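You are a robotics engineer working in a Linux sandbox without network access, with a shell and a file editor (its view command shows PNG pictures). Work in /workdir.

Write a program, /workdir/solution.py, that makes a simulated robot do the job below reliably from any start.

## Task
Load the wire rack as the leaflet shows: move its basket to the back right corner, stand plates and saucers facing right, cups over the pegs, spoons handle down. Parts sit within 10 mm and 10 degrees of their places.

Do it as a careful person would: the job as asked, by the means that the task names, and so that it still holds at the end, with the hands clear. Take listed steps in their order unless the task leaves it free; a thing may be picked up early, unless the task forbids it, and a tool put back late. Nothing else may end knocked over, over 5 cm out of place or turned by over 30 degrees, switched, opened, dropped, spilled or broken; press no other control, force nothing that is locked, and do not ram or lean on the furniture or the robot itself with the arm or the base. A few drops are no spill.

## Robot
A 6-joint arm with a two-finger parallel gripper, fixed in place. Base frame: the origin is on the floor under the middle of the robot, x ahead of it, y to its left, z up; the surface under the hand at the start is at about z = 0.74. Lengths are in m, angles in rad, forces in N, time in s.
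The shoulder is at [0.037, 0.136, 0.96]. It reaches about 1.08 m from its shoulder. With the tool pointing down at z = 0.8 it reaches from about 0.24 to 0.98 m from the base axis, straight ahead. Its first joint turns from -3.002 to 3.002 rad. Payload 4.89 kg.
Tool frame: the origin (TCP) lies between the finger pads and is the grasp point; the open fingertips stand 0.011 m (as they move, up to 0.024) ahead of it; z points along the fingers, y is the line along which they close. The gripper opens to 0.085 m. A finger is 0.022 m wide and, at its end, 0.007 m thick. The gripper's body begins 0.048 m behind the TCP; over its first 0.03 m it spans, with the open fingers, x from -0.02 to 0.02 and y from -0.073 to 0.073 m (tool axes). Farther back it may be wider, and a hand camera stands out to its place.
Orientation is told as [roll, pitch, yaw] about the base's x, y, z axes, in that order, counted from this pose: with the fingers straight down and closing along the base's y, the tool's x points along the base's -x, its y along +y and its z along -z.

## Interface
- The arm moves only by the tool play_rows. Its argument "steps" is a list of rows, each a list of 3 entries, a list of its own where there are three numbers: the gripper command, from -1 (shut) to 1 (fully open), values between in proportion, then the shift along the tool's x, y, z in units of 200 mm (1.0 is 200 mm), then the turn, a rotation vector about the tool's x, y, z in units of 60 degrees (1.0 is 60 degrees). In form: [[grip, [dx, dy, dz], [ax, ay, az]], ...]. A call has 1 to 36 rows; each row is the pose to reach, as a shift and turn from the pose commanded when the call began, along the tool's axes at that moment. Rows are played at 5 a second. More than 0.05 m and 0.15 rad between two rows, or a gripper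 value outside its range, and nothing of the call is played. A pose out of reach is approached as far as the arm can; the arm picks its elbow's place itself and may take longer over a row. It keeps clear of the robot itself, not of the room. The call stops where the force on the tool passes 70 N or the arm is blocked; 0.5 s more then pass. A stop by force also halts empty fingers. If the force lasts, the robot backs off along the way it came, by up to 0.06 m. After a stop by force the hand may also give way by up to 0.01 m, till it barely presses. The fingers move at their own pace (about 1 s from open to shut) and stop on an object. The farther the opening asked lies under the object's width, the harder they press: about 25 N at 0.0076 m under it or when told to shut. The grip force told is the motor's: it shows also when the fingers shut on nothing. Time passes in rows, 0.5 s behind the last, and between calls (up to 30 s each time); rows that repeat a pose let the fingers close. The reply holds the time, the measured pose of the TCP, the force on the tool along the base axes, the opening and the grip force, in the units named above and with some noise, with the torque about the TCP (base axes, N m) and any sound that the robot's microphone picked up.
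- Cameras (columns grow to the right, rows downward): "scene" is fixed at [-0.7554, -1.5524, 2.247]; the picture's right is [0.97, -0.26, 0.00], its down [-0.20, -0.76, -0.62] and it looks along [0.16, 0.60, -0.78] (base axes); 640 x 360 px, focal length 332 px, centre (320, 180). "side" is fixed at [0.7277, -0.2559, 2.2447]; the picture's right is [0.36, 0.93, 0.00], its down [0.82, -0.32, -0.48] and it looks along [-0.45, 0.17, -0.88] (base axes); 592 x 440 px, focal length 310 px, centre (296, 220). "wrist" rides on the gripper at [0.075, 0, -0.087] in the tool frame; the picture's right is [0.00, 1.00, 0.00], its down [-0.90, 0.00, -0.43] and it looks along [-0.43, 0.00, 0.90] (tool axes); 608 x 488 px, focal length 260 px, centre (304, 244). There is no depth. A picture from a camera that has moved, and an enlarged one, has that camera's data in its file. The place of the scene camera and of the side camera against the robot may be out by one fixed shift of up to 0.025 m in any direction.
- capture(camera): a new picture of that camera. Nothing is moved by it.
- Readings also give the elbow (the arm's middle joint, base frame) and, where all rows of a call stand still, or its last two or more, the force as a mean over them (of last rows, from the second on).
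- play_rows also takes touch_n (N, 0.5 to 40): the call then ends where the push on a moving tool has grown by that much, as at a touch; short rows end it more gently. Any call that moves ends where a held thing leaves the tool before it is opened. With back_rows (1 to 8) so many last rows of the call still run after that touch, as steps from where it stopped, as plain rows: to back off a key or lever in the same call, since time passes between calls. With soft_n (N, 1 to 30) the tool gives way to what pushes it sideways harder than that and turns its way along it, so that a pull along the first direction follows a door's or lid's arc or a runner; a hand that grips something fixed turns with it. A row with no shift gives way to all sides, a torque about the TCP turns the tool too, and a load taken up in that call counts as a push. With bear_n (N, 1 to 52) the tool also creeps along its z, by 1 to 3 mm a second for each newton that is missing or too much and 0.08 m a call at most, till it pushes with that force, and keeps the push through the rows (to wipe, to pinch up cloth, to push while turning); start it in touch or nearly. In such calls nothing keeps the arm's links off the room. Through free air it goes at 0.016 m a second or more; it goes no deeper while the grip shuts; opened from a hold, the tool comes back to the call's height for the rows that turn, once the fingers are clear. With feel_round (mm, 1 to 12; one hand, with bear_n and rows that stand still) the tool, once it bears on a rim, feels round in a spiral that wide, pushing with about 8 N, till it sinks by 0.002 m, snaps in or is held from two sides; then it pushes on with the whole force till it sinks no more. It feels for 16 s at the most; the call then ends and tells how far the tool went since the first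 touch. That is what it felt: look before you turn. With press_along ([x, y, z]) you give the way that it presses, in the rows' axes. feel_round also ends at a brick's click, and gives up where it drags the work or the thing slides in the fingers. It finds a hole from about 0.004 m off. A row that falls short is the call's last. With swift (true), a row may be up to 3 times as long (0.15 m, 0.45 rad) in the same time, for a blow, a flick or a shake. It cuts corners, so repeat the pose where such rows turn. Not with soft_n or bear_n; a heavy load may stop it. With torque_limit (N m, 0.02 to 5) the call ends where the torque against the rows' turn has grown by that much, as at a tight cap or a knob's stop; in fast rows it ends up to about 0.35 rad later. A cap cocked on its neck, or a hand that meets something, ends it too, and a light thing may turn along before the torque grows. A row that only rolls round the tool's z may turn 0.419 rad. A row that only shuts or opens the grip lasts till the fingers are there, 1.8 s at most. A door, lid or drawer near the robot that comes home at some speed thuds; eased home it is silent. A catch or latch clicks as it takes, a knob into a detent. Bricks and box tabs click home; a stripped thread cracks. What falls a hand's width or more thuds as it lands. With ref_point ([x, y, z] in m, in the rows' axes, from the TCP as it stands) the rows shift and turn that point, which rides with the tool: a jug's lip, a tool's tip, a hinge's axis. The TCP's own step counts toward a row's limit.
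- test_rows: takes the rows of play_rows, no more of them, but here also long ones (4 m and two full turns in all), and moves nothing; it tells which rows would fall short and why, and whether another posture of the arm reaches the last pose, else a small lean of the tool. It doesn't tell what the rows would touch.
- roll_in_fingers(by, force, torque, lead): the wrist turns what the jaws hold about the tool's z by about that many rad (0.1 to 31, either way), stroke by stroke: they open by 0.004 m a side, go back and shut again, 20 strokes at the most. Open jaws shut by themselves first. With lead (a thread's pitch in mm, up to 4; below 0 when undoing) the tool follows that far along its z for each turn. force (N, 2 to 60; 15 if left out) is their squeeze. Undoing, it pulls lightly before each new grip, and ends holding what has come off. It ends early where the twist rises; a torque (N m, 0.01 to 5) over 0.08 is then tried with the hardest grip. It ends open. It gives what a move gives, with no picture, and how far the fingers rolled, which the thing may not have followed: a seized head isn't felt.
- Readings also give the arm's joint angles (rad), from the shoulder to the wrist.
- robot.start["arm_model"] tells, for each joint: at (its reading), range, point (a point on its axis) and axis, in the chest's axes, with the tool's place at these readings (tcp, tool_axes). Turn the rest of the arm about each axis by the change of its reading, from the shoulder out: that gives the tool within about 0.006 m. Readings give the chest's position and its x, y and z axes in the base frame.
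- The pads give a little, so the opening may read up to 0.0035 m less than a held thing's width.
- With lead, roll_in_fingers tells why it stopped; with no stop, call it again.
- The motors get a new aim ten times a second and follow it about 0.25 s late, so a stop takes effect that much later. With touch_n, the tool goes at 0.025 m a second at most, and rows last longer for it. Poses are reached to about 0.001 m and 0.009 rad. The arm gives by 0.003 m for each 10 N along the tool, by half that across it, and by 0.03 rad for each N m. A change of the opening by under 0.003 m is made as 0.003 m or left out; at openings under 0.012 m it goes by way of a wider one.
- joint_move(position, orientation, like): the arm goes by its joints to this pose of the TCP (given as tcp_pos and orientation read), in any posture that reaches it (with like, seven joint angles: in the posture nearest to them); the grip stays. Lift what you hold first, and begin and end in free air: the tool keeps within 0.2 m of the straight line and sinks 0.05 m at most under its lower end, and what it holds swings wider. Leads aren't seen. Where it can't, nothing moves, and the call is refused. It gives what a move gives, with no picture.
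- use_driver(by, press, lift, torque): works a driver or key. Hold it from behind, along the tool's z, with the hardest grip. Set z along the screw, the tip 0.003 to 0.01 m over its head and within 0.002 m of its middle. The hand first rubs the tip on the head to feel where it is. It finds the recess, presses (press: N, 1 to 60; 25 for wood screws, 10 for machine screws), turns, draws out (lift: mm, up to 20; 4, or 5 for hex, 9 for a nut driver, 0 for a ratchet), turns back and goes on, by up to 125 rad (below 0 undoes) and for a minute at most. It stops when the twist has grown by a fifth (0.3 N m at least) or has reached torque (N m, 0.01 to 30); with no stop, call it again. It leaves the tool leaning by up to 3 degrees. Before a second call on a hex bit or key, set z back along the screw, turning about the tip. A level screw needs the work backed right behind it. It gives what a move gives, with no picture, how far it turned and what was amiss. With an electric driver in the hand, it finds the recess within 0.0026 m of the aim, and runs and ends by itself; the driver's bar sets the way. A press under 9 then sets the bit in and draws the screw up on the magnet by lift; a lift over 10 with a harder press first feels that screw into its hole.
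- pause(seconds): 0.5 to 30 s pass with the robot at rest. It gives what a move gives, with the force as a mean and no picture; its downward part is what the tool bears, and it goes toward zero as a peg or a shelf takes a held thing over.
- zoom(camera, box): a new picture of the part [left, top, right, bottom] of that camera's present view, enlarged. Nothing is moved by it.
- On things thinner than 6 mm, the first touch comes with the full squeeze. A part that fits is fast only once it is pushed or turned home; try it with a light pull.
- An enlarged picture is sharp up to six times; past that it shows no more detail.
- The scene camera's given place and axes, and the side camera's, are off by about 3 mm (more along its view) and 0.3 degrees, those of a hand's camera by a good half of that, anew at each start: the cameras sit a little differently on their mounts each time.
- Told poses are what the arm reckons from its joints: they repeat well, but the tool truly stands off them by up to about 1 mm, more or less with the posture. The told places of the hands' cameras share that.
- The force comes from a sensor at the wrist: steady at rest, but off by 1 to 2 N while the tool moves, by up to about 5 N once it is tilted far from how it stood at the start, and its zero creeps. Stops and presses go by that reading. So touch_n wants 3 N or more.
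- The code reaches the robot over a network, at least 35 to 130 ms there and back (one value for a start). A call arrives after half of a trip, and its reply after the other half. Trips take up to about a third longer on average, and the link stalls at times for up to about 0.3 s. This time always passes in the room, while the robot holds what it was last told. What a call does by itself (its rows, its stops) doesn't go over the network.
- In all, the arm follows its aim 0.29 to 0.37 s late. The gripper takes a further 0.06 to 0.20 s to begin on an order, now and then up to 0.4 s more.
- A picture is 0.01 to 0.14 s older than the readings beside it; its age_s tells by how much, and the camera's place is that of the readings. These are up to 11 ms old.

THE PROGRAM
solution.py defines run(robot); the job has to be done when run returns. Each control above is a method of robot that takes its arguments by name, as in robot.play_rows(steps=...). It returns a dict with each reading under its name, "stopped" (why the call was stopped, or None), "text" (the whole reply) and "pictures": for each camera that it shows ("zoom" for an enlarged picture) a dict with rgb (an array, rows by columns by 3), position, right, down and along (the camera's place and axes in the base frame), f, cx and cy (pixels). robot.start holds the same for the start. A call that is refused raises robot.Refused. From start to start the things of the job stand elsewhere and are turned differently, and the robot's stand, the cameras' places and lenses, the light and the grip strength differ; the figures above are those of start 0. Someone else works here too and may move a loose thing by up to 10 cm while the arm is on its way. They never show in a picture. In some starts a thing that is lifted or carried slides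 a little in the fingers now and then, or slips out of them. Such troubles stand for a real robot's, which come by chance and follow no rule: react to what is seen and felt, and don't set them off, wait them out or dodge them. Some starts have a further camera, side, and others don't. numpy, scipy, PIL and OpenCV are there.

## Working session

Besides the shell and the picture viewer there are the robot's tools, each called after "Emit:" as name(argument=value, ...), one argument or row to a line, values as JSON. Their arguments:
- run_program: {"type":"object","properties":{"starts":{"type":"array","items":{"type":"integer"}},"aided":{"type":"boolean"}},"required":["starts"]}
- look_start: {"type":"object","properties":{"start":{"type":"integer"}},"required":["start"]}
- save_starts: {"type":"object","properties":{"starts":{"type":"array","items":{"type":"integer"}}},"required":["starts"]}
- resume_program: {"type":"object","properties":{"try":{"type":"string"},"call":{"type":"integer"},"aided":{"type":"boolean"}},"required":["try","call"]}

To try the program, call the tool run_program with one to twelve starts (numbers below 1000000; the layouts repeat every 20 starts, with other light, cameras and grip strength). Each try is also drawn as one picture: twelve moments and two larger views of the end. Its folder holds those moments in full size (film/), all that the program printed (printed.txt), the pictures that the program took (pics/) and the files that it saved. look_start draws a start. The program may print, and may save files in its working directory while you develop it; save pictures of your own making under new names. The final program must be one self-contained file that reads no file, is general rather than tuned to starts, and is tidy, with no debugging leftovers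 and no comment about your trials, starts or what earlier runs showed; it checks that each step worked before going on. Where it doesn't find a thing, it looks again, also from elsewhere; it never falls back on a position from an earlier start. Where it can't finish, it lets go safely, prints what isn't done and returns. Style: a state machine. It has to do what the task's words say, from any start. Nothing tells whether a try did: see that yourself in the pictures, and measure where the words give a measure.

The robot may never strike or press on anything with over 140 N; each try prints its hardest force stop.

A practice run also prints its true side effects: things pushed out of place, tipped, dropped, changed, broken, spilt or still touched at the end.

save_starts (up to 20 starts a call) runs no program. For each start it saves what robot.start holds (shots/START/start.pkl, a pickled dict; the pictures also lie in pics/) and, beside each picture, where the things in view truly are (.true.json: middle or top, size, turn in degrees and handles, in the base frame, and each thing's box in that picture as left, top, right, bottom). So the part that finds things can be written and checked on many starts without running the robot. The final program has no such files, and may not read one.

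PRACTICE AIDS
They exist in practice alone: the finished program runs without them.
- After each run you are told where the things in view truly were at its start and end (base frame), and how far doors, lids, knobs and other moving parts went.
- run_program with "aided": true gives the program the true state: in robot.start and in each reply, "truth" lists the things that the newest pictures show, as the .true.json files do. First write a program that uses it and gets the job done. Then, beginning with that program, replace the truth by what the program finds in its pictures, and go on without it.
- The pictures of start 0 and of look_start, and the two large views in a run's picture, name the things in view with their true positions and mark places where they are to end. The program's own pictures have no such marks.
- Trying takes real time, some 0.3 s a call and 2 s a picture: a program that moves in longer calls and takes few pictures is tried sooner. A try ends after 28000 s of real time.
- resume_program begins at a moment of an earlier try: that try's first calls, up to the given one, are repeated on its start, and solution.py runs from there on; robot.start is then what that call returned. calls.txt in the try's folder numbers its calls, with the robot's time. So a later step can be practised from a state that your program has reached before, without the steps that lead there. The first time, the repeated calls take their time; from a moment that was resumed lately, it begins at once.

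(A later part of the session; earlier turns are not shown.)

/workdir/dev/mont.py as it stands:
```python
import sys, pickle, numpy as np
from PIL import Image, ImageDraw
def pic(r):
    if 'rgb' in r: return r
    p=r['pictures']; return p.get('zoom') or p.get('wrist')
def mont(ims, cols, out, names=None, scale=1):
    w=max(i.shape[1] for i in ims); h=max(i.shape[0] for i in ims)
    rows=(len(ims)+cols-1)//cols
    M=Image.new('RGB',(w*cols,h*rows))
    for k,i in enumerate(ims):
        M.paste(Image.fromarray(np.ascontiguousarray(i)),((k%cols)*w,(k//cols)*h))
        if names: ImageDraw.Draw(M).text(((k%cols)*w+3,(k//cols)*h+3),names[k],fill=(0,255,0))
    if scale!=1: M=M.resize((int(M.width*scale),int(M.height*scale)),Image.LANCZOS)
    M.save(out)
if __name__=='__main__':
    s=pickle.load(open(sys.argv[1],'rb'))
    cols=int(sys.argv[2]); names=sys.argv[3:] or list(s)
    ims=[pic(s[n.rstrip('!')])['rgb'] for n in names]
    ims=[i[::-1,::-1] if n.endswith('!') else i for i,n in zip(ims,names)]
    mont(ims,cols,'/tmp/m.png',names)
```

```bash
cd /workdir; cat dev/build.py dev/logger.py dev/trace.py dev/sumlog.py; cat layouts.txt
```

```text
"""python3 dev/build.py [extra.py ...]: dev/sol.py = parts; solution.py = parts + extras"""
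import glob, sys
src = '\n\n'.join(open(f).read().strip('\n') + '\n' for f in sorted(glob.glob('/workdir/dev/parts/*.py')))
open('/workdir/dev/sol.py', 'w').write(src)
if len(sys.argv) > 1:
    open('/workdir/solution.py', 'w').write('\n\n'.join([src] + [open('/workdir/dev/' + f).read() for f in sys.argv[1:] if f != 'final']))
import pickle as _pickle, sys as _sys, traceback as _tb
LOG = []
class _Spy:
    def __init__(s, robot): s._r = robot; s.start = robot.start; s.Refused = robot.Refused; s.truth = robot.start.get('truth'); s.t = 0; s.n = 0
    def __getattr__(s, name):
        f = getattr(s._r, name)
        def call(**kw):
            r = f(**kw); s.truth = r.get('truth', s.truth); s.t = r.get('t', s.t); s.n += 1; return r
        return call
_view_of = Arm.view_of
def _logged(self, picture):
    import inspect
    tag = getattr(self, 'tag', None) or '/'.join(f.function for f in inspect.stack()[1:6] if f.function not in ('picture', 'run', '<listcomp>', 'look'))
    LOG.append(dict(tag=tag, picture=dict(picture, rgb=cv2.imencode('.png', picture['rgb'])[1]), tool=(self.tool.p, self.tool.R), gap=self.gap, mount=self.mount,
                    truth=getattr(self.robot, 'truth', None), n=getattr(self.robot, 'n', 0)))
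    return _view_of(self, picture)
Arm.view_of = _logged
def save_log(): _pickle.dump(LOG, open('log.pkl', 'wb'))
np.set_printoptions(precision=1, suppress=True, linewidth=160)
OUT = open('log.txt', 'w')
def note(*a): OUT.write(' '.join(str(x) for x in a) + '\n'); OUT.flush()
def _truth(B, name, p):
    c = [t for t in (B.arm.robot.truth or []) if name in t['name'] and 'cutlery' not in t['name']]
    if not c: return '-'
    t = min(c, key=lambda t: np.linalg.norm(np.array(t['centre']) * 1000 - p))
    return f"T{(B.rack.inv @ (np.array(t['centre']) * 1000)).round().astype(int)} y{t['yaw'] - round(B.yaw):.0f} t{t['tilt']}"
def _centre(part, pose): return pose @ {'basket': (0, 0, -19), 'cup': (0, 0, 30), 'spoon': (0, 0, -2.4)}.get(part.name, (0, 0, 0))
def _desc(B, part, pose):
    l = B.rack.inv @ pose; c = _centre(part, pose)
    ang = {'basket': f'y{heading(l.x):.1f} t{angle_between(l.z, EZ):.1f}', 'cup': f't{angle_between(l.z, EZ):.1f}',
           'spoon': f'lean{np.degrees(l.x[:2]).round()} f{heading(l.z):.0f}' if l.x[2] > .5 else f'y{heading(l.x):.0f}'}.get(part.name, f'l{np.degrees(np.arcsin(np.clip(l.z[2], -1, 1))):.1f} y{heading(l.z):.0f}')
    return f'{(B.rack.inv @ c).round(1)} {ang} | {_truth(B, part.name, c)}'
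_fit = fit; AGREE = []
def fit(*a, **k):
    r = _fit(*a, **k); AGREE.append(round(float(r[1]), 2)); return r
def _wrap(cls, name, after):
    f = getattr(cls, name)
    def g(self, *a, **k):
        r = f(self, *a, **k); after(self, r, *a); return r
    setattr(cls, name, g)
def _agree():
    s = str(AGREE[-6:]); AGREE.clear(); return s
_wrap(Loader, 'survey', lambda s, r: note('survey', s.bench.rack.p, round(s.bench.yaw, 2), s.arm.mount, _agree()))
_wrap(Loader, 'find', lambda s, r: s.target is not s.place.thing and note(f'[{s.arm.robot.n}] {s.place.label} find', 1 + len(s.bench.loose[s.place.skill.part]), _desc(s.bench, s.place.skill.part, s.target), _agree()))
_wrap(Skill, 'close', lambda s, r, pose, way: note(f'  [{s.arm.robot.n}] took', round(s.arm.gap, 1), f'yaw{lean_and_yaw(s.arm.tool)[1] - s.bench.yaw:.0f}', _desc(s.bench, s.part, pose), _agree()))
_wrap(Skill, 'in_hand', lambda s, r: note('  hand', _desc(s.bench, s.part, r), _agree()))
_wrap(Bench, 'follow_rack', lambda s, r: note('  rack', s.rack.p, round(s.yaw, 2), AGREE[-1:]))
_wrap(Loader, 'examine', lambda s, r, p: note(f'[{s.arm.robot.n}] {p.label} exam', 'GOOD' if p.good else 'bad', _desc(s.bench, p.skill.part, p.thing or p.skill.goal(p)) if p.thing else 'NONE ' + _truth(s.bench, p.skill.part.name, p.skill.goal(p).p), _agree()))
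_print = print
def print(*a):
    _print(*a); B = BENCH
    note(f'[{B.arm.robot.n}] TROUBLE' if ':' in a[0] else '', *a, B.rack and (B.rack.inv @ B.arm.tool.p), round(B.arm.gap, 1), _agree())
_move = Arm.move
def _mv(self, *a, **k):
    B = BENCH
    if B.rack: WAY.extend((LOADER.place and LOADER.place.label, (B.rack.inv @ w).p, (B.rack.inv @ w).R) for w in a)
    r = _move(self, *a, **k)
    if VERBOSE and LOADER.place and 'spoon' in LOADER.place.label and (B.rack.inv @ self.tool.p)[2] < 215 and (B.rack.inv @ self.tool.p)[0] > 50:
        import inspect
        note(f'      [{self.robot.n}]', inspect.stack()[1].function, (B.rack.inv @ self.tool.p), round(self.gap, 1), self.force, 'B', _truth(B, 'basket', self.tool.p), 'S', _truth(B, 'spoon', self.tool.p))
    if r: note('    touch', (a[-1].p - self.tool.p).round(1), self.force)
    return r
Arm.move = _mv
_feel = Arm.feel
def _fl(self, goal, step, free):
    r = _feel(self, goal, step, free)
    if r: note('    felt', self.force - free)
    return r
Arm.feel = _fl
_vo = Arm.view_of
def _vo2(self, picture):
    v = _vo(self, picture); B = globals().get('BENCH')
    if B and B.rack: LOG[-1]['rack'] = (B.rack.p, B.rack.R); LOG[-1]['place'] = LOADER.place and LOADER.place.label
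    return v
Arm.view_of = _vo2
WAY = []; VERBOSE = True
def run(robot):
    global BENCH, LOADER
    L = LOADER = Loader(_Spy(robot)); BENCH = L.bench
    try: L.run()
    finally: save_log(); _pickle.dump(WAY, open('way.pkl', 'wb'))
import sys,re
for d in sys.argv[1:]:
    print('==',d); lines=[l.rstrip() for l in open(d+'/log.txt')]; lastb=None; seen=set(); final={}
    for l in lines:
        l=re.sub(r' \[[0-9., ]*\]$','',l) if 'exam' in l else l
        m=re.match(r'\[(\d+)\] (\w+ ?\d?) exam (\w+) (.*)',l)
        if 'TROUBLE' in l: print(l[:150])
        if not m: continue
        label=m[2].strip(); final[label]=l
        if label=='basket':
            v=[float(x) for x in re.findall(r'-?\d+\.\d*',m[4])[:4]]
            if lastb is None or max(abs(a-b) for a,b in zip(v,lastb))>0.8: print(l[:110]); lastb=v
        elif m[3]!='GOOD':
            if label.startswith('spoon') and label not in seen: seen.add(label)
            else: print(l[:120])
    for k,l in final.items():
        if k.startswith('spoon'): print('  final',l[:120])
START 0 [0.4915, 0.2073, 1.0924] [0.0, 0.0, 0.002] [-0.0001, 0.0, 0.9599] ['scene', 'wrist', 'side'] 259.6 (488, 608, 3)
    coffee spoon [0.501, -0.211, 0.773] [0.133, 0.027, 0.007] 0.0 0 [0.77, 0.777]
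    coffee spoon [0.501, -0.158, 0.773] [0.133, 0.027, 0.007] 0.0 0 [0.77, 0.777]
    coffee spoon [0.501, -0.105, 0.773] [0.133, 0.027, 0.007] 0.0 0 [0.77, 0.777]
    coffee spoon [0.502, -0.052, 0.773] [0.133, 0.027, 0.007] 0.0 0 [0.77, 0.777]
    demitasse cup [0.618, -0.18, 0.792] [0.056, 0.056, 0.06] -90.0 0 [0.762, 0.822]
    demitasse cup [0.618, -0.08, 0.792] [0.056, 0.056, 0.06] -90.0 0 [0.762, 0.822]
    demitasse cup [0.706, -0.18, 0.792] [0.056, 0.056, 0.06] -90.0 0 [0.762, 0.822]
    demitasse cup [0.706, -0.08, 0.792] [0.056, 0.056, 0.06] -90.0 0 [0.762, 0.822]
    slotted basket [0.53, 0.242, 0.844] [0.17, 0.052, 0.124] -90.0 0 [0.782, 0.906]
    small saucer [0.558, 0.409, 0.835] [0.13, 0.13, 0.015] -90.0 75 [0.77, 0.899]
    small saucer [0.558, 0.512, 0.835] [0.13, 0.13, 0.015] -90.0 75 [0.77, 0.899]
    small saucer [0.558, 0.547, 0.835] [0.13, 0.13, 0.015] -90.0 75 [0.77, 0.899]
    small wire rack [0.585, 0.185, 0.814] [0.374, 0.29, 0.104] -90.0 0 [0.762, 0.866]
    tea plate [0.558, 0.446, 0.845] [0.15, 0.15, 0.015] -90.0 74 [0.771, 0.92]
    tea plate [0.558, 0.481, 0.845] [0.15, 0.15, 0.015] -90.0 74 [0.771, 0.92]
    tea plate [0.558, 0.584, 0.845] [0.15, 0.15, 0.015] -90.0 74 [0.771, 0.92]
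START 1 [0.504, 0.2079, 1.0601] [0.0, 0.002, -0.002] [-0.0002, 0.0, 0.96] ['scene', 'wrist', 'side'] 259.6 (488, 608, 3)
    coffee spoon [0.501, -0.311, 0.773] [0.133, 0.027, 0.007] 0.0 0 [0.77, 0.777]
    coffee spoon [0.501, -0.258, 0.773] [0.133, 0.027, 0.007] 0.0 0 [0.77, 0.777]
    coffee spoon [0.501, -0.205, 0.773] [0.133, 0.027, 0.007] 0.0 0 [0.77, 0.777]
    coffee spoon [0.502, -0.152, 0.773] [0.133, 0.027, 0.007] 0.0 0 [0.77, 0.777]
    demitasse cup [0.618, -0.28, 0.792] [0.056, 0.056, 0.06] -90.0 0 [0.762, 0.822]
    demitasse cup [0.618, -0.18, 0.792] [0.056, 0.056, 0.06] -90.0 0 [0.762, 0.822]
    demitasse cup [0.706, -0.28, 0.792] [0.056, 0.056, 0.06] -90.0 0 [0.762, 0.822]
    demitasse cup [0.706, -0.18, 0.792] [0.056, 0.056, 0.06] -90.0 0 [0.762, 0.822]
    slotted basket [0.53, 0.142, 0.844] [0.17, 0.052, 0.124] -90.0 0 [0.782, 0.906]
    small saucer [0.558, 0.309, 0.835] [0.13, 0.13, 0.015] -90.0 75 [0.77, 0.899]
    small saucer [0.558, 0.412, 0.835] [0.13, 0.13, 0.015] -90.0 75 [0.77, 0.899]
    small saucer [0.558, 0.447, 0.835] [0.13, 0.13, 0.015] -90.0 75 [0.77, 0.899]
    small wire rack [0.585, 0.085, 0.814] [0.374, 0.29, 0.104] -90.0 0 [0.762, 0.866]
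    tea plate [0.558, 0.346, 0.845] [0.15, 0.15, 0.015] -90.0 74 [0.771, 0.92]
    tea plate [0.558, 0.381, 0.845] [0.15, 0.15, 0.015] -90.0 74 [0.771, 0.92]
    tea plate [0.558, 0.484, 0.845] [0.15, 0.15, 0.015] -90.0 74 [0.771, 0.92]
START 2 [0.3899, -0.2788, 1.0443] [0.0, 0.001, 0.0] [-0.0, 0.0001, 0.96] ['scene', 'wrist', 'side'] 259.6 (488, 608, 3)
    coffee spoon [0.602, -0.361, 0.773] [0.133, 0.027, 0.007] 0.0 0 [0.77, 0.777]
    coffee spoon [0.602, -0.308, 0.773] [0.133, 0.027, 0.007] 0.0 0 [0.77, 0.777]
    coffee spoon [0.602, -0.255, 0.773] [0.133, 0.027, 0.007] 0.0 0 [0.77, 0.777]
    coffee spoon [0.602, -0.202, 0.773] [0.133, 0.027, 0.007] 0.0 0 [0.77, 0.777]
    demitasse cup [0.718, -0.33, 0.792] [0.056, 0.056, 0.06] -90.0 0 [0.762, 0.822]
    demitasse cup [0.718, -0.23, 0.792] [0.056, 0.056, 0.06] -90.0 0 [0.762, 0.822]
    demitasse cup [0.806, -0.33, 0.792] [0.056, 0.056, 0.06] -90.0 0 [0.762, 0.822]
    demitasse cup [0.806, -0.23, 0.792] [0.056, 0.056, 0.06] -90.0 0 [0.762, 0.822]
    slotted basket [0.63, 0.092, 0.844] [0.17, 0.052, 0.124] -90.0 0 [0.782, 0.906]
    small saucer [0.658, 0.259, 0.835] [0.13, 0.13, 0.015] -90.0 75 [0.77, 0.899]
    small saucer [0.658, 0.397, 0.835] [0.13, 0.13, 0.015] -90.0 75 [0.77, 0.899]
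    tea plate [0.658, 0.296, 0.845] [0.15, 0.15, 0.015] -90.0 74 [0.771, 0.92]
    tea plate [0.658, 0.331, 0.845] [0.15, 0.15, 0.015] -90.0 74 [0.771, 0.92]
    tea plate [0.658, 0.434, 0.845] [0.15, 0.15, 0.015] -90.0 74 [0.771, 0.92]
START 3 [0.5661, -0.1031, 1.0826] [-0.002, 0.0, 0.0] [0.0, 0.0001, 0.9601] ['scene', 'wrist', 'side'] 259.6 (488, 608, 3)
    coffee spoon [0.502, -0.161, 0.773] [0.133, 0.027, 0.007] 0.0 0 [0.77, 0.777]
    coffee spoon [0.502, -0.108, 0.773] [0.133, 0.027, 0.007] 0.0 0 [0.77, 0.777]
    coffee spoon [0.502, -0.055, 0.773] [0.133, 0.027, 0.007] 0.0 0 [0.77, 0.777]
    coffee spoon [0.502, -0.002, 0.773] [0.133, 0.027, 0.007] 0.0 0 [0.77, 0.777]
    demitasse cup [0.618, -0.13, 0.792] [0.056, 0.056, 0.06] -90.0 0 [0.762, 0.822]
    demitasse cup [0.618, -0.03, 0.792] [0.056, 0.056, 0.06] -90.0 0 [0.762, 0.822]
    demitasse cup [0.706, -0.13, 0.792] [0.056, 0.056, 0.06] -90.0 0 [0.762, 0.822]
    demitasse cup [0.706, -0.03, 0.792] [0.056, 0.056, 0.06] -90.0 0 [0.762, 0.822]
    slotted basket [0.53, 0.292, 0.844] [0.17, 0.052, 0.124] -90.0 0 [0.782, 0.906]
    small saucer [0.558, 0.459, 0.835] [0.13, 0.13, 0.015] -90.0 75 [0.77, 0.899]
    small saucer [0.558, 0.562, 0.835] [0.13, 0.13, 0.015] -90.0 75 [0.77, 0.899]
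    small saucer [0.558, 0.597, 0.835] [0.13, 0.13, 0.015] -90.0 75 [0.77, 0.899]
    small wire rack [0.585, 0.235, 0.814] [0.374, 0.29, 0.104] -90.0 0 [0.762, 0.866]
    tea plate [0.558, 0.496, 0.845] [0.15, 0.15, 0.015] -90.0 74 [0.771, 0.92]
    tea plate [0.558, 0.531, 0.845] [0.15, 0.15, 0.015] -90.0 74 [0.771, 0.92]
    tea plate [0.558, 0.634, 0.845] [0.15, 0.15, 0.015] -90.0 74 [0.771, 0.92]
< truncated lines 194-283 >
....06] -90.0 0 [0.762, 0.822]
    demitasse cup [0.706, -0.18, 0.792] [0.056, 0.056, 0.06] -90.0 0 [0.762, 0.822]
    demitasse cup [0.706, -0.08, 0.792] [0.056, 0.056, 0.06] -90.0 0 [0.762, 0.822]
    slotted basket [0.53, 0.242, 0.844] [0.17, 0.052, 0.124] -90.0 0 [0.782, 0.906]
    small saucer [0.558, 0.409, 0.835] [0.13, 0.13, 0.015] -90.0 75 [0.77, 0.899]
    small saucer [0.558, 0.512, 0.835] [0.13, 0.13, 0.015] -90.0 75 [0.77, 0.899]
    small saucer [0.558, 0.547, 0.835] [0.13, 0.13, 0.015] -90.0 75 [0.77, 0.899]
    small wire rack [0.585, 0.185, 0.814] [0.374, 0.29, 0.104] -90.0 0 [0.762, 0.866]
    tea plate [0.558, 0.446, 0.845] [0.15, 0.15, 0.015] -90.0 74 [0.771, 0.92]
    tea plate [0.558, 0.481, 0.845] [0.15, 0.15, 0.015] -90.0 74 [0.771, 0.92]
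    tea plate [0.558, 0.584, 0.845] [0.15, 0.15, 0.015] -90.0 74 [0.771, 0.92]
START 10 [0.3334, 0.5173, 1.0843] [0.0, 0.0, 0.0] [-0.0002, 0.0001, 0.9599] ['scene', 'wrist', 'side'] 259.6 (488, 608, 3)
    coffee spoon [0.501, -0.211, 0.773] [0.133, 0.027, 0.007] 0.0 0 [0.77, 0.777]
    coffee spoon [0.501, -0.158, 0.773] [0.133, 0.027, 0.007] 0.0 0 [0.77, 0.777]
    coffee spoon [0.501, -0.105, 0.773] [0.133, 0.027, 0.007] 0.0 0 [0.77, 0.777]
    coffee spoon [0.502, -0.052, 0.773] [0.133, 0.027, 0.007] 0.0 0 [0.77, 0.777]
    demitasse cup [0.618, -0.18, 0.792] [0.056, 0.056, 0.06] -90.0 0 [0.762, 0.822]
    demitasse cup [0.618, -0.08, 0.792] [0.056, 0.056, 0.06] -90.0 0 [0.762, 0.822]
    demitasse cup [0.706, -0.18, 0.792] [0.056, 0.056, 0.06] -90.0 0 [0.762, 0.822]
    demitasse cup [0.706, -0.08, 0.792] [0.056, 0.056, 0.06] -90.0 0 [0.762, 0.822]
    slotted basket [0.53, 0.242, 0.844] [0.17, 0.052, 0.124] -90.0 0 [0.782, 0.906]
    small saucer [0.558, 0.409, 0.835] [0.13, 0.13, 0.015] -90.0 75 [0.77, 0.899]
    small saucer [0.558, 0.512, 0.835] [0.13, 0.13, 0.015] -90.0 75 [0.77, 0.899]
    small saucer [0.558, 0.547, 0.835] [0.13, 0.13, 0.015] -90.0 75 [0.77, 0.899]
    tea plate [0.558, 0.446, 0.845] [0.15, 0.15, 0.015] -90.0 74 [0.771, 0.92]
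    tea plate [0.558, 0.481, 0.845] [0.15, 0.15, 0.015] -90.0 74 [0.771, 0.92]
    tea plate [0.558, 0.584, 0.845] [0.15, 0.15, 0.015] -90.0 74 [0.771, 0.92]
START 11 [0.4903, 0.0988, 1.1427] [0.0, 0.0, 0.002] [-0.0001, -0.0, 0.96] ['scene', 'wrist', 'side'] 259.6 (488, 608, 3)
    coffee spoon [0.552, -0.161, 0.773] [0.133, 0.027, 0.007] 0.0 0 [0.77, 0.777]
    coffee spoon [0.552, -0.108, 0.773] [0.133, 0.027, 0.007] 0.0 0 [0.77, 0.777]
    coffee spoon [0.552, -0.055, 0.773] [0.133, 0.027, 0.007] 0.0 0 [0.77, 0.777]
    coffee spoon [0.552, -0.002, 0.773] [0.133, 0.027, 0.007] 0.0 0 [0.77, 0.777]
    demitasse cup [0.668, -0.13, 0.792] [0.056, 0.056, 0.06] -90.0 0 [0.762, 0.822]
    demitasse cup [0.668, -0.03, 0.792] [0.056, 0.056, 0.06] -90.0 0 [0.762, 0.822]
    demitasse cup [0.756, -0.13, 0.792] [0.056, 0.056, 0.06] -90.0 0 [0.762, 0.822]
    demitasse cup [0.756, -0.03, 0.792] [0.056, 0.056, 0.06] -90.0 0 [0.762, 0.822]
    slotted basket [0.58, 0.292, 0.844] [0.17, 0.052, 0.124] -90.0 0 [0.782, 0.906]
    small saucer [0.608, 0.459, 0.835] [0.13, 0.13, 0.015] -90.0 75 [0.77, 0.899]
    small saucer [0.608, 0.562, 0.835] [0.13, 0.13, 0.015] -90.0 75 [0.77, 0.899]
    small saucer [0.608, 0.597, 0.835] [0.13, 0.13, 0.015] -90.0 75 [0.77, 0.899]
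    small wire rack [0.635, 0.235, 0.814] [0.374, 0.29, 0.104] -90.0 0 [0.762, 0.866]
    tea plate [0.608, 0.496, 0.845] [0.15, 0.15, 0.015] -90.0 74 [0.771, 0.92]
    tea plate [0.608, 0.531, 0.845] [0.15, 0.15, 0.015] -90.0 74 [0.771, 0.92]
    tea plate [0.608, 0.634, 0.845] [0.15, 0.15, 0.015] -90.0 74 [0.771, 0.92]
START 12 [0.4064, 0.3257, 1.0532] [-0.001, 0.0, 0.0] [0.0, 0.0001, 0.96] ['scene', 'wrist', 'side'] 259.6 (488, 608, 3)
    coffee spoon [0.501, -0.261, 0.773] [0.133, 0.027, 0.007] 0.0 0 [0.77, 0.777]
    coffee spoon [0.501, -0.208, 0.773] [0.133, 0.027, 0.007] 0.0 0 [0.77, 0.777]
    coffee spoon [0.501, -0.155, 0.773] [0.133, 0.027, 0.007] 0.0 0 [0.77, 0.777]
    coffee spoon [0.502, -0.102, 0.773] [0.133, 0.027, 0.007] 0.0 0 [0.77, 0.777]
    demitasse cup [0.618, -0.23, 0.792] [0.056, 0.056, 0.06] -90.0 0 [0.762, 0.822]
    demitasse cup [0.618, -0.13, 0.792] [0.056, 0.056, 0.06] -90.0 0 [0.762, 0.822]
    demitasse cup [0.706, -0.23, 0.792] [0.056, 0.056, 0.06] -90.0 0 [0.762, 0.822]
    demitasse cup [0.706, -0.13, 0.792] [0.056, 0.056, 0.06] -90.0 0 [0.762, 0.822]
    slotted basket [0.53, 0.192, 0.844] [0.17, 0.052, 0.124] -90.0 0 [0.782, 0.906]
    small saucer [0.558, 0.359, 0.835] [0.13, 0.13, 0.015] -90.0 75 [0.77, 0.899]
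    small saucer [0.558, 0.462, 0.835] [0.13, 0.13, 0.015] -90.0 75 [0.77, 0.899]
    small saucer [0.558, 0.497, 0.835] [0.13, 0.13, 0.015] -90.0 75 [0.77, 0.899]
    small wire rack [0.585, 0.135, 0.814] [0.374, 0.29, 0.104] -90.0 0 [0.762, 0.866]
    tea plate [0.558, 0.396, 0.845] [0.15, 0.15, 0.015] -90.0 74 [0.771, 0.92]
    tea plate [0.558, 0.431, 0.845] [0.15, 0.15, 0.015] -90.0 74 [0.771, 0.92]
    tea plate [0.558, 0.534, 0.845] [0.15, 0.15, 0.015] -90.0 74 [0.771, 0.92]
START 13 [0.5368, 0.3563, 1.1002] [0.0, -0.002, 0.0] [0.0, 0.0, 0.96] ['scene', 'wrist', 'side'] 259.6 (488, 608, 3)
    coffee spoon [0.552, -0.311, 0.773] [0.133, 0.027, 0.007] 0.0 0 [0.77, 0.777]
    coffee spoon [0.552, -0.258, 0.773] [0.133, 0.027, 0.007] 0.0 0 [0.77, 0.777]
    coffee spoon [0.552, -0.205, 0.773] [0.133, 0.027, 0.007] 0.0 0 [0.77, 0.777]
    coffee spoon [0.552, -0.152, 0.773] [0.133, 0.027, 0.007] 0.0 0 [0.77, 0.777]
    demitasse cup [0.668, -0.28, 0.792] [0.056, 0.056, 0.06] -90.0 0 [0.762, 0.822]
    demitasse cup [0.668, -0.18, 0.792] [0.056, 0.056, 0.06] -90.0 0 [0.762, 0.822]
    demitasse cup [0.756, -0.28, 0.792] [0.056, 0.056, 0.06] -90.0 0 [0.762, 0.822]
    demitasse cup [0.756, -0.18, 0.792] [0.056, 0.056, 0.06] -90.0 0 [0.762, 0.822]
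    slotted basket [0.58, 0.142, 0.844] [0.17, 0.052, 0.124] -90.0 0 [0.782, 0.906]
    small saucer [0.608, 0.309, 0.835] [0.13, 0.13, 0.015] -90.0 75 [0.77, 0.899]
    small saucer [0.608, 0.412, 0.835] [0.13, 0.13, 0.015] -90.0 75 [0.77, 0.899]
    small saucer [0.608, 0.447, 0.835] [0.13, 0.13, 0.015] -90.0 75 [0.77, 0.899]
    small wire rack [0.635, 0.085, 0.814] [0.374, 0.29, 0.104] -90.0 0 [0.762, 0.866]
    tea plate [0.608, 0.346, 0.845] [0.15, 0.15, 0.015] -90.0 74 [0.771, 0.92]
    tea plate [0.608, 0.381, 0.845] [0.15, 0.15, 0.015] -90.0 74 [0.771, 0.92]
    tea plate [0.608, 0.484, 0.845] [0.15, 0.15, 0.015] -90.0 74 [0.771, 0.92]
START 14 [0.3835, 0.2007, 1.1308] [0.0, -0.002, 0.0] [-0.0, -0.0, 0.96] ['scene', 'wrist', 'side'] 259.6 (488, 608, 3)
    coffee spoon [0.451, -0.211, 0.773] [0.133, 0.027, 0.007] 0.0 0 [0.77, 0.777]
    coffee spoon [0.451, -0.158, 0.773] [0.133, 0.027, 0.007] 0.0 0 [0.77, 0.777]
    coffee spoon [0.451, -0.105, 0.773] [0.133, 0.027, 0.007] 0.0 0 [0.77, 0.777]
    coffee spoon [0.452, -0.052, 0.773] [0.133, 0.027, 0.007] 0.0 0 [0.77, 0.777]
    demitasse cup [0.568, -0.18, 0.792] [0.056, 0.056, 0.06] -90.0 0 [0.762, 0.822]
    demitasse cup [0.568, -0.08, 0.792] [0.056, 0.056, 0.06] -90.0 0 [0.762, 0.822]
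    demitasse cup [0.656, -0.18, 0.792] [0.056, 0.056, 0.06] -90.0 0 [0.762, 0.822]
    demitasse cup [0.656, -0.08, 0.792] [0.056, 0.056, 0.06] -90.0 0 [0.762, 0.822]
    slotted basket [0.48, 0.242, 0.844] [0.17, 0.052, 0.124] -90.0 0 [0.782, 0.906]
    small saucer [0.508, 0.409, 0.835] [0.13, 0.13, 0.015] -90.0 75 [0.77, 0.899]
    small saucer [0.508, 0.512, 0.835] [0.13, 0.13, 0.015] -90.0 75 [0.77, 0.899]
    small saucer [0.508, 0.547, 0.835] [0.13, 0.13, 0.015] -90.0 75 [0.77, 0.899]
    small wire rack [0.535, 0.185, 0.814] [0.374, 0.29, 0.104] -90.0 0 [0.762, 0.866]
    tea plate [0.508, 0.446, 0.845] [0.15, 0.15, 0.015] -90.0 74 [0.771, 0.92]
    tea plate [0.508, 0.481, 0.845] [0.15, 0.15, 0.015] -90.0 74 [0.771, 0.92]
    tea plate [0.508, 0.584, 0.845] [0.15, 0.15, 0.015] -90.0 74 [0.771, 0.92]
START 15 [0.342, 0.3811, 1.0727] [0.0, 0.002, 0.0] [0.0001, -0.0, 0.96] ['scene', 'wrist', 'side'] 259.6 (488, 608, 3)
    coffee spoon [0.651, -0.261, 0.773] [0.133, 0.027, 0.007] 0.0 0 [0.77, 0.777]
    coffee spoon [0.651, -0.208, 0.773] [0.133, 0.027, 0.007] 0.0 0 [0.77, 0.777]
    coffee spoon [0.651, -0.155, 0.773] [0.133, 0.027, 0.007] 0.0 0 [0.77, 0.777]
    coffee spoon [0.652, -0.102, 0.773] [0.133, 0.027, 0.007] 0.0 0 [0.77, 0.777]
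    demitasse cup [0.768, -0.23, 0.792] [0.056, 0.056, 0.06] -90.0 0 [0.762, 0.822]
    demitasse cup [0.768, -0.13, 0.792] [0.056, 0.056, 0.06] -90.0 0 [0.762, 0.822]
    demitasse cup [0.856, -0.23, 0.792] [0.056, 0.056, 0.06] -90.0 0 [0.762, 0.822]
    demitasse cup [0.856, -0.13, 0.792] [0.056, 0.056, 0.06] -90.0 0 [0.762, 0.822]
    slotted basket [0.68, 0.192, 0.844] [0.17, 0.052, 0.124] -90.0 0 [0.782, 0.906]
    small saucer [0.708, 0.359, 0.835] [0.13, 0.13, 0.015] -90.0 75 [0.77, 0.899]
    small saucer [0.708, 0.462, 0.835] [0.13, 0.13, 0.015] -90.0 75 [0.77, 0.899]
    small saucer [0.708, 0.497, 0.835] [0.13, 0.13, 0.015] -90.0 75 [0.77, 0.899]
    tea plate [0.708, 0.396, 0.845] [0.15, 0.15, 0.015] -90.0 74 [0.771, 0.92]
    tea plate [0.708, 0.431, 0.845] [0.15, 0.15, 0.015] -90.0 74 [0.771, 0.92]
    tea plate [0.708, 0.534, 0.845] [0.15, 0.15, 0.015] -90.0 74 [0.771, 0.92]
START 16 [0.5825, -0.0446, 1.1108] [0.0, 0.0, 0.0] [-0.0, -0.0001, 0.9602] ['scene', 'wrist', 'side'] 259.6 (488, 608, 3)
    coffee spoon [0.502, -0.211, 0.773] [0.133, 0.027, 0.007] 0.0 0 [0.77, 0.777]
    coffee spoon [0.502, -0.158, 0.773] [0.133, 0.027, 0.007] 0.0 0 [0.77, 0.777]
    coffee spoon [0.502, -0.105, 0.773] [0.133, 0.027, 0.007] 0.0 0 [0.77, 0.777]
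    coffee spoon [0.502, -0.052, 0.773] [0.133, 0.027, 0.007] 0.0 0 [0.77, 0.777]
    demitasse cup [0.618, -0.18, 0.792] [0.056, 0.056, 0.06] -90.0 0 [0.762, 0.822]
    demitasse cup [0.618, -0.08, 0.792] [0.056, 0.056, 0.06] -90.0 0 [0.762, 0.822]
    demitasse cup [0.706, -0.18, 0.792] [0.056, 0.056, 0.06] -90.0 0 [0.762, 0.822]
    demitasse cup [0.706, -0.08, 0.792] [0.056, 0.056, 0.06] -90.0 0 [0.762, 0.822]
    rack kit board [0.588, 0.185, 0.796] [0.86, 0.32, 0.112] -90.0 0 [0.74, 0.852]
    slotted basket [0.53, 0.242, 0.844] [0.17, 0.052, 0.124] -90.0 0 [0.782, 0.906]
    small saucer [0.558, 0.409, 0.835] [0.13, 0.13, 0.015] -90.0 75 [0.77, 0.899]
    small saucer [0.558, 0.547, 0.835] [0.13, 0.13, 0.015] -90.0 75 [0.77, 0.899]
    small wire rack [0.585, 0.185, 0.814] [0.374, 0.29, 0.104] -90.0 0 [0.762, 0.866]
    tea plate [0.558, 0.446, 0.845] [0.15, 0.15, 0.015] -90.0 74 [0.771, 0.92]
    tea plate [0.558, 0.481, 0.845] [0.15, 0.15, 0.015] -90.0 74 [0.771, 0.92]
    tea plate [0.558, 0.584, 0.845] [0.15, 0.15, 0.015] -90.0 74 [0.771, 0.92]
START 17 [0.5413, 0.1461, 1.0911] [0.0, 0.0, 0.0] [0.0, 0.0003, 0.9601] ['scene', 'wrist', 'side'] 259.6 (488, 608, 3)
    coffee spoon [0.501, -0.261, 0.773] [0.133, 0.027, 0.007] 0.0 0 [0.77, 0.777]
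    coffee spoon [0.501, -0.208, 0.773] [0.133, 0.027, 0.007] 0.0 0 [0.77, 0.777]
    coffee spoon [0.501, -0.155, 0.773] [0.133, 0.027, 0.007] 0.0 0 [0.77, 0.777]
    coffee spoon [0.502, -0.102, 0.773] [0.133, 0.027, 0.007] 0.0 0 [0.77, 0.777]
    demitasse cup [0.618, -0.23, 0.792] [0.056, 0.056, 0.06] -90.0 0 [0.762, 0.822]
    demitasse cup [0.618, -0.13, 0.792] [0.056, 0.056, 0.06] -90.0 0 [0.762, 0.822]
    demitasse cup [0.706, -0.23, 0.792] [0.056, 0.056, 0.06] -90.0 0 [0.762, 0.822]
    demitasse cup [0.706, -0.13, 0.792] [0.056, 0.056, 0.06] -90.0 0 [0.762, 0.822]
    slotted basket [0.53, 0.192, 0.844] [0.17, 0.052, 0.124] -90.0 0 [0.782, 0.906]
    small saucer [0.558, 0.359, 0.835] [0.13, 0.13, 0.015] -90.0 75 [0.77, 0.899]
    small saucer [0.558, 0.462, 0.835] [0.13, 0.13, 0.015] -90.0 75 [0.77, 0.899]
    small saucer [0.558, 0.497, 0.835] [0.13, 0.13, 0.015] -90.0 75 [0.77, 0.899]
    small wire rack [0.585, 0.135, 0.814] [0.374, 0.29, 0.104] -90.0 0 [0.762, 0.866]
    tea plate [0.558, 0.396, 0.845] [0.15, 0.15, 0.015] -90.0 74 [0.771, 0.92]
    tea plate [0.558, 0.431, 0.845] [0.15, 0.15, 0.015] -90.0 74 [0.771, 0.92]
    tea plate [0.558, 0.534, 0.845] [0.15, 0.15, 0.015] -90.0 74 [0.771, 0.92]
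START 18 [0.6417, -0.0676, 1.0506] [0.0, 0.0, 0.001] [0.0001, 0.0001, 0.9601] ['scene', 'wrist', 'side'] 259.6 (488, 608, 3)
    coffee spoon [0.552, -0.211, 0.773] [0.133, 0.027, 0.007] 0.0 0 [0.77, 0.777]
    coffee spoon [0.552, -0.158, 0.773] [0.133, 0.027, 0.007] 0.0 0 [0.77, 0.777]
    coffee spoon [0.552, -0.105, 0.773] [0.133, 0.027, 0.007] 0.0 0 [0.77, 0.777]
    coffee spoon [0.552, -0.052, 0.773] [0.133, 0.027, 0.007] 0.0 0 [0.77, 0.777]
    demitasse cup [0.668, -0.18, 0.792] [0.056, 0.056, 0.06] -90.0 0 [0.762, 0.822]
    demitasse cup [0.668, -0.08, 0.792] [0.056, 0.056, 0.06] -90.0 0 [0.762, 0.822]
    demitasse cup [0.756, -0.18, 0.792] [0.056, 0.056, 0.06] -90.0 0 [0.762, 0.822]
    demitasse cup [0.756, -0.08, 0.792] [0.056, 0.056, 0.06] -90.0 0 [0.762, 0.822]
    slotted basket [0.58, 0.242, 0.844] [0.17, 0.052, 0.124] -90.0 0 [0.782, 0.906]
    small saucer [0.608, 0.409, 0.835] [0.13, 0.13, 0.015] -90.0 75 [0.77, 0.899]
    small saucer [0.608, 0.512, 0.835] [0.13, 0.13, 0.015] -90.0 75 [0.77, 0.899]
    small saucer [0.608, 0.547, 0.835] [0.13, 0.13, 0.015] -90.0 75 [0.77, 0.899]
    small wire rack [0.635, 0.185, 0.814] [0.374, 0.29, 0.104] -90.0 0 [0.762, 0.866]
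    tea plate [0.608, 0.446, 0.845] [0.15, 0.15, 0.015] -90.0 74 [0.771, 0.92]
    tea plate [0.608, 0.481, 0.845] [0.15, 0.15, 0.015] -90.0 74 [0.771, 0.92]
    tea plate [0.608, 0.584, 0.845] [0.15, 0.15, 0.015] -90.0 74 [0.771, 0.92]
START 19 [0.3502, 0.3306, 1.1324] [0.0, 0.0, 0.0] [0.0001, 0.0001, 0.96] ['scene', 'wrist', 'side'] 259.6 (488, 608, 3)
    coffee spoon [0.601, -0.311, 0.773] [0.133, 0.027, 0.007] 0.0 0 [0.77, 0.777]
    coffee spoon [0.601, -0.258, 0.773] [0.133, 0.027, 0.007] 0.0 0 [0.77, 0.777]
    coffee spoon [0.601, -0.205, 0.773] [0.133, 0.027, 0.007] 0.0 0 [0.77, 0.777]
    coffee spoon [0.602, -0.152, 0.773] [0.133, 0.027, 0.007] 0.0 0 [0.77, 0.777]
    demitasse cup [0.718, -0.28, 0.792] [0.056, 0.056, 0.06] -90.0 0 [0.762, 0.822]
    demitasse cup [0.718, -0.18, 0.792] [0.056, 0.056, 0.06] -90.0 0 [0.762, 0.822]
    demitasse cup [0.806, -0.28, 0.792] [0.056, 0.056, 0.06] -90.0 0 [0.762, 0.822]
    demitasse cup [0.806, -0.18, 0.792] [0.056, 0.056, 0.06] -90.0 0 [0.762, 0.822]
    slotted basket [0.63, 0.142, 0.844] [0.17, 0.052, 0.124] -90.0 0 [0.782, 0.906]
    small saucer [0.658, 0.309, 0.835] [0.13, 0.13, 0.015] -90.0 75 [0.77, 0.899]
    small saucer [0.658, 0.412, 0.835] [0.13, 0.13, 0.015] -90.0 75 [0.77, 0.899]
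    small saucer [0.658, 0.447, 0.835] [0.13, 0.13, 0.015] -90.0 75 [0.77, 0.899]
    tea plate [0.658, 0.346, 0.845] [0.15, 0.15, 0.015] -90.0 74 [0.771, 0.92]
    tea plate [0.658, 0.381, 0.845] [0.15, 0.15, 0.015] -90.0 74 [0.771, 0.92]
    tea plate [0.658, 0.484, 0.845] [0.15, 0.15, 0.015] -90.0 74 [0.771, 0.92]
```

```bash
cd /workdir; cat dev/dv.py dev/ed.py; cat /tmp/room.py; grep -n "spoon" runs/021_start26/log.txt | grep -v "^[0-9]*:      " | cut -c1-170
```

```text
import sys, os, pickle, glob, time, json
sys.path.insert(0,'/workdir/dev')
os.system('python3 /workdir/dev/build.py')
from sol import *
from mont import mont, pic
np.set_printoptions(precision=1, suppress=True, linewidth=160)
def view_of(r, mount=np.zeros(6)):
    tool = Pose(np.array(r['tcp_pos'])*1000, Rotation.from_euler('xyz', r['orientation']).as_matrix() @ DOWN)
    v = View(pic(r), tool, r['finger_gap']*1000, mount); v.truth = r.get('truth'); return v
def draw(v, items, colours=((255,0,0),(0,255,0),(0,128,255),(255,0,255))):
    im = v.rgb.clip(0,255).astype(np.uint8).copy()
    for k, X in enumerate(items):
        for (u, w), s in zip(v.project(X)[0], v.sees(X)):
            if s: im[int(w):int(w)+1, max(int(u)-1,0):int(u)+2] = colours[k%4]; im[max(int(w)-1,0):int(w)+2, int(u)] = colours[k%4]
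    return im
def true(truth, name): return [dict(t, c=np.array(t['centre'])*1000) for t in truth if name in t['name']]
def load(run, start=None):
    d = glob.glob(f'/workdir/runs/{run:03d}_start{"*" if start is None else start}')[0]
    L = pickle.load(open(d + '/log.pkl', 'rb'))
    return L
def V(e, mount=None):
    p = dict(e['picture']); p['rgb'] = cv2.imdecode(p['rgb'], 1)
    v = View(p, Pose(*e['tool']), e['gap'], e['mount'] if mount is None else mount); v.truth = e['truth']; v.tag = e['tag']; v.raw = p['rgb']; return v
def views(L, tag): return [V(e) for e in L if e['tag'] == tag]
from scipy.optimize import least_squares
def tpose(e, name, near):
    c = true(e['truth'], name); return min(c, key=lambda t: np.linalg.norm(t['c'] - near)) if c else None
def overlay(v, outline, pose): return draw(v, [pose @ m.points for m in outline(pose.inv @ v.camera.p)])
def sub(f, a, b):
    import glob
    f=glob.glob('/workdir/dev/parts/'+f+'*')[0]
    s=open(f).read(); assert s.count(a)==1, (f,a,s.count(a)); open(f,'w').write(s.replace(a,b))
exec(open('/workdir/dev/dv.py').read())
import sol
class A: gap=12.5
rack=level((600,200,762),0)
b=Bench.__new__(Bench); b.arm=A(); b.rack=rack; b.loose={}; b.load=None
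pl=b.places=leaflet(b)
for p in pl[:11]: p.thing=rack@p.where
pl[0].thing=pl[0].thing-rack.x*3
sp=pl[11].skill
def stood(p,dy=0):
    g=sp.in_hole(p); return g.turned_about(g@SPOON.tip,turn(np.cross(EZ,g.z)*4.5))+g.z*1.6+EY*dy
for k in range(11,15):
    place=pl[k]
    hole=sp.in_hole(place)@Pose(AT_LID); outward=np.sign((hole.p-place.holder.thing.p)@hole.y)
    pts=b.obstacles()
    for roll in (0,6,-6,12,-12,18,-18):
        held=(Pose((8,0,0))@Pose(R=turn(EX*roll)@turn(EY*35)@DOWN)@Pose((0,0,-20))).inv
        res=[]
        for lift,tilt,yaw in grid([4,8,12],[0,4,8,12],[0,8,-8,16,-16,24,-24,32,-32,40,-40]):
            spoon=hole@level((0,0,0),tilt*outward)@Pose(R=turn(EX*(180+yaw)))
            lowest=(spoon@held.inv@hand_corners(12.5)[:8])[:,2].min()
            tool=spoon@held.inv+spoon.x*(hole.p[2]+lift-lowest)
            res.append((round(min(clearance(tool+EZ*l,12.5,pts) for l in (0,20)),1),int(lift),int(tilt),int(yaw)))
        ok=[r for r in res if r[0]>=3.5]
        print(place.label,roll,'first',ok[:1],'best4',max(r for r in res if r[1]==4),'best8',max(r for r in res if r[1]==8),'best12',max(r for r in res if r[1]==12))
    place.thing=stood(place)
91:[361] spoon 1 find 3 [ -86.3 -289.7   10.8] y0 | T[ -88 -290   13] y0 t0 [0.22, 0.99, 1.0, 0.16, 0.27, 1.0]
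99:[384] spoon 1 exam bad [108.1 -19.9  89.7] lean[10.  0.] f-152 | T[106 -20  91] y1 t82 [0.83, 0.61, 0.8, 0.58, 0.81, 0.84]
121:[411] spoon 1 exam GOOD [106.5 -24.4  90.5] lean[ 4. -3.] f0 | T[105 -25  92] y-40 t94 [0.89, 0.92, 0.7, 0.57, 0.8, 0.9]
125:[416] spoon 4 find 3 [ -86.7 -237.    10.8] y0 | T[ -87 -237   13] y0 t0 [0.99, 0.29, 1.0, 0.22, 0.28, 0.97]
136:[442] spoon 4 exam bad [ 109.1 -153.5   87.1] lean[ 10. -14.] f-172 | T[ 106 -153   90] y-52 t80 [0.86, 0.49, 0.46, 0.47, 0.76, 0.89]
158:[469] spoon 4 exam GOOD [ 106.8 -151.8   90.4] lean[ 4. -0.] f0 | T[ 105 -152   92] y-1 t94 [0.94, 0.9, 0.89, 0.92, 0.79, 0.92]
162:[474] spoon 2 find 2 [ -86.5 -343.    10.8] y0 | T[ -87 -343   13] y0 t0 [0.99, 0.24, 0.99, 0.22, 0.29, 0.28]
170:[497] spoon 2 exam bad [109.4 -52.6  88.9] lean[11. -3.] f-166 | T[107 -52  91] y-20 t82 [0.8, 0.89, 0.83, 0.62, 0.66, 0.86]
192:[524] spoon 2 exam GOOD [106.5 -57.8  90.2] lean[3. 0.] f-0 | T[105 -58  92] y0 t93 [0.82, 0.74, 0.8, 0.63, 0.7, 0.83]
196:[529] spoon 3 find 1 [ -86.5 -396.1   10.8] y0 | T[ -88 -396   13] y0 t0 [0.99, 0.2, 0.32, 0.28]
204:[552] spoon 3 exam bad [ 106.3 -108.7   88.3] lean[ 8. 14.] f-104 | T[ 104 -109   89] y59 t73 [0.76, 0.77, 0.77, 0.65, 0.68, 0.77]
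208:[555] TROUBLE spoon 3: there is no room for the hand [138.6 -85.5 213.5] 12.9 []
210:[562] spoon 3 exam bad [ 105.6 -108.7   88. ] lean[10. 15.] f-105 | T[ 105 -109   89] y59 t73 [0.77, 0.77, 0.68, 0.63, 0.67, 0.78]
232:[589] spoon 3 exam bad [ 109.3 -120.7   89.9] lean[3. 3.] f22 | T[ 106 -121   92] y37 t94 [0.85, 0.57, 0.62, 0.62, 0.41, 0.86]
254:[616] spoon 3 exam GOOD [ 108.3 -116.1   90.5] lean[4. 0.] f4 | T[ 107 -116   92] y3 t94 [0.94, 0.94, 0.62, 0.56, 0.58, 0.94]
267:[677] spoon 1 exam bad [100.3 -18.8  90.9] lean[8. 3.] f5 | T[ 99 -19  92] y22 t98 [0.92, 0.94, 0.67, 0.58, 0.66, 0.92]
289:[704] spoon 1 exam GOOD [103.  -23.4  90.2] lean[3. 1.] f3 | T[100 -23  92] y4 t94 [0.9, 0.88, 0.87, 0.87, 0.68, 0.83]
302:[765] spoon 4 exam GOOD [  98.3 -157.2   89.7] lean[-7.  1.] f3 | T[  97 -157   92] y-176 t83 [0.88, 0.73, 0.77, 0.84, 0.62, 0.86]
303:[777] spoon 2 exam bad [ 92.8 -62.1  89.2] lean[-9. -0.] f5 | T[ 91 -61  91] y-176 t81 [0.92, 0.72, 0.78, 0.7, 0.59, 0.95]
325:[804] spoon 2 exam GOOD [104.4 -57.9  90.1] lean[5. 0.] f4 | T[103 -58  92] y5 t94 [0.87, 0.89, 0.82, 0.67, 0.68, 0.86]
338:[859] spoon 1 exam GOOD [102.6 -23.1  90.4] lean[3. 0.] f4 | T[101 -23  92] y4 t94 [0.86, 0.89, 0.86, 0.89, 0.74, 0.86]
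339:[871] spoon 4 exam bad [  99.  -156.6   89.9] lean[-8. -0.] f3 | T[  97 -157   92] y-176 t83 [0.89, 0.7, 0.82, 0.86, 0.59, 0.88]
361:[898] spoon 4 exam GOOD [  98.1 -154.2   89.8] lean[-5. -0.] f5 | T[  96 -155   92] y-176 t85 [0.94, 0.73, 0.85, 0.68, 0.61, 0.94]
374:[953] spoon 1 exam GOOD [102.5 -23.4  90.5] lean[4. 1.] f4 | T[101 -23  92] y4 t94 [0.9, 0.89, 0.9, 0.91, 0.73, 0.88]
375:[959] spoon 2 exam GOOD [104.  -58.2  90.4] lean[5. 1.] f4 | T[103 -58  92] y5 t94 [0.9, 0.85, 0.69, 0.78, 0.69, 0.89]
376:[965] spoon 3 exam GOOD [ 108.7 -116.    90.3] lean[4. 0.] f4 | T[ 107 -116   92] y4 t94 [0.91, 0.85, 0.93, 0.83, 0.59, 0.9]
```

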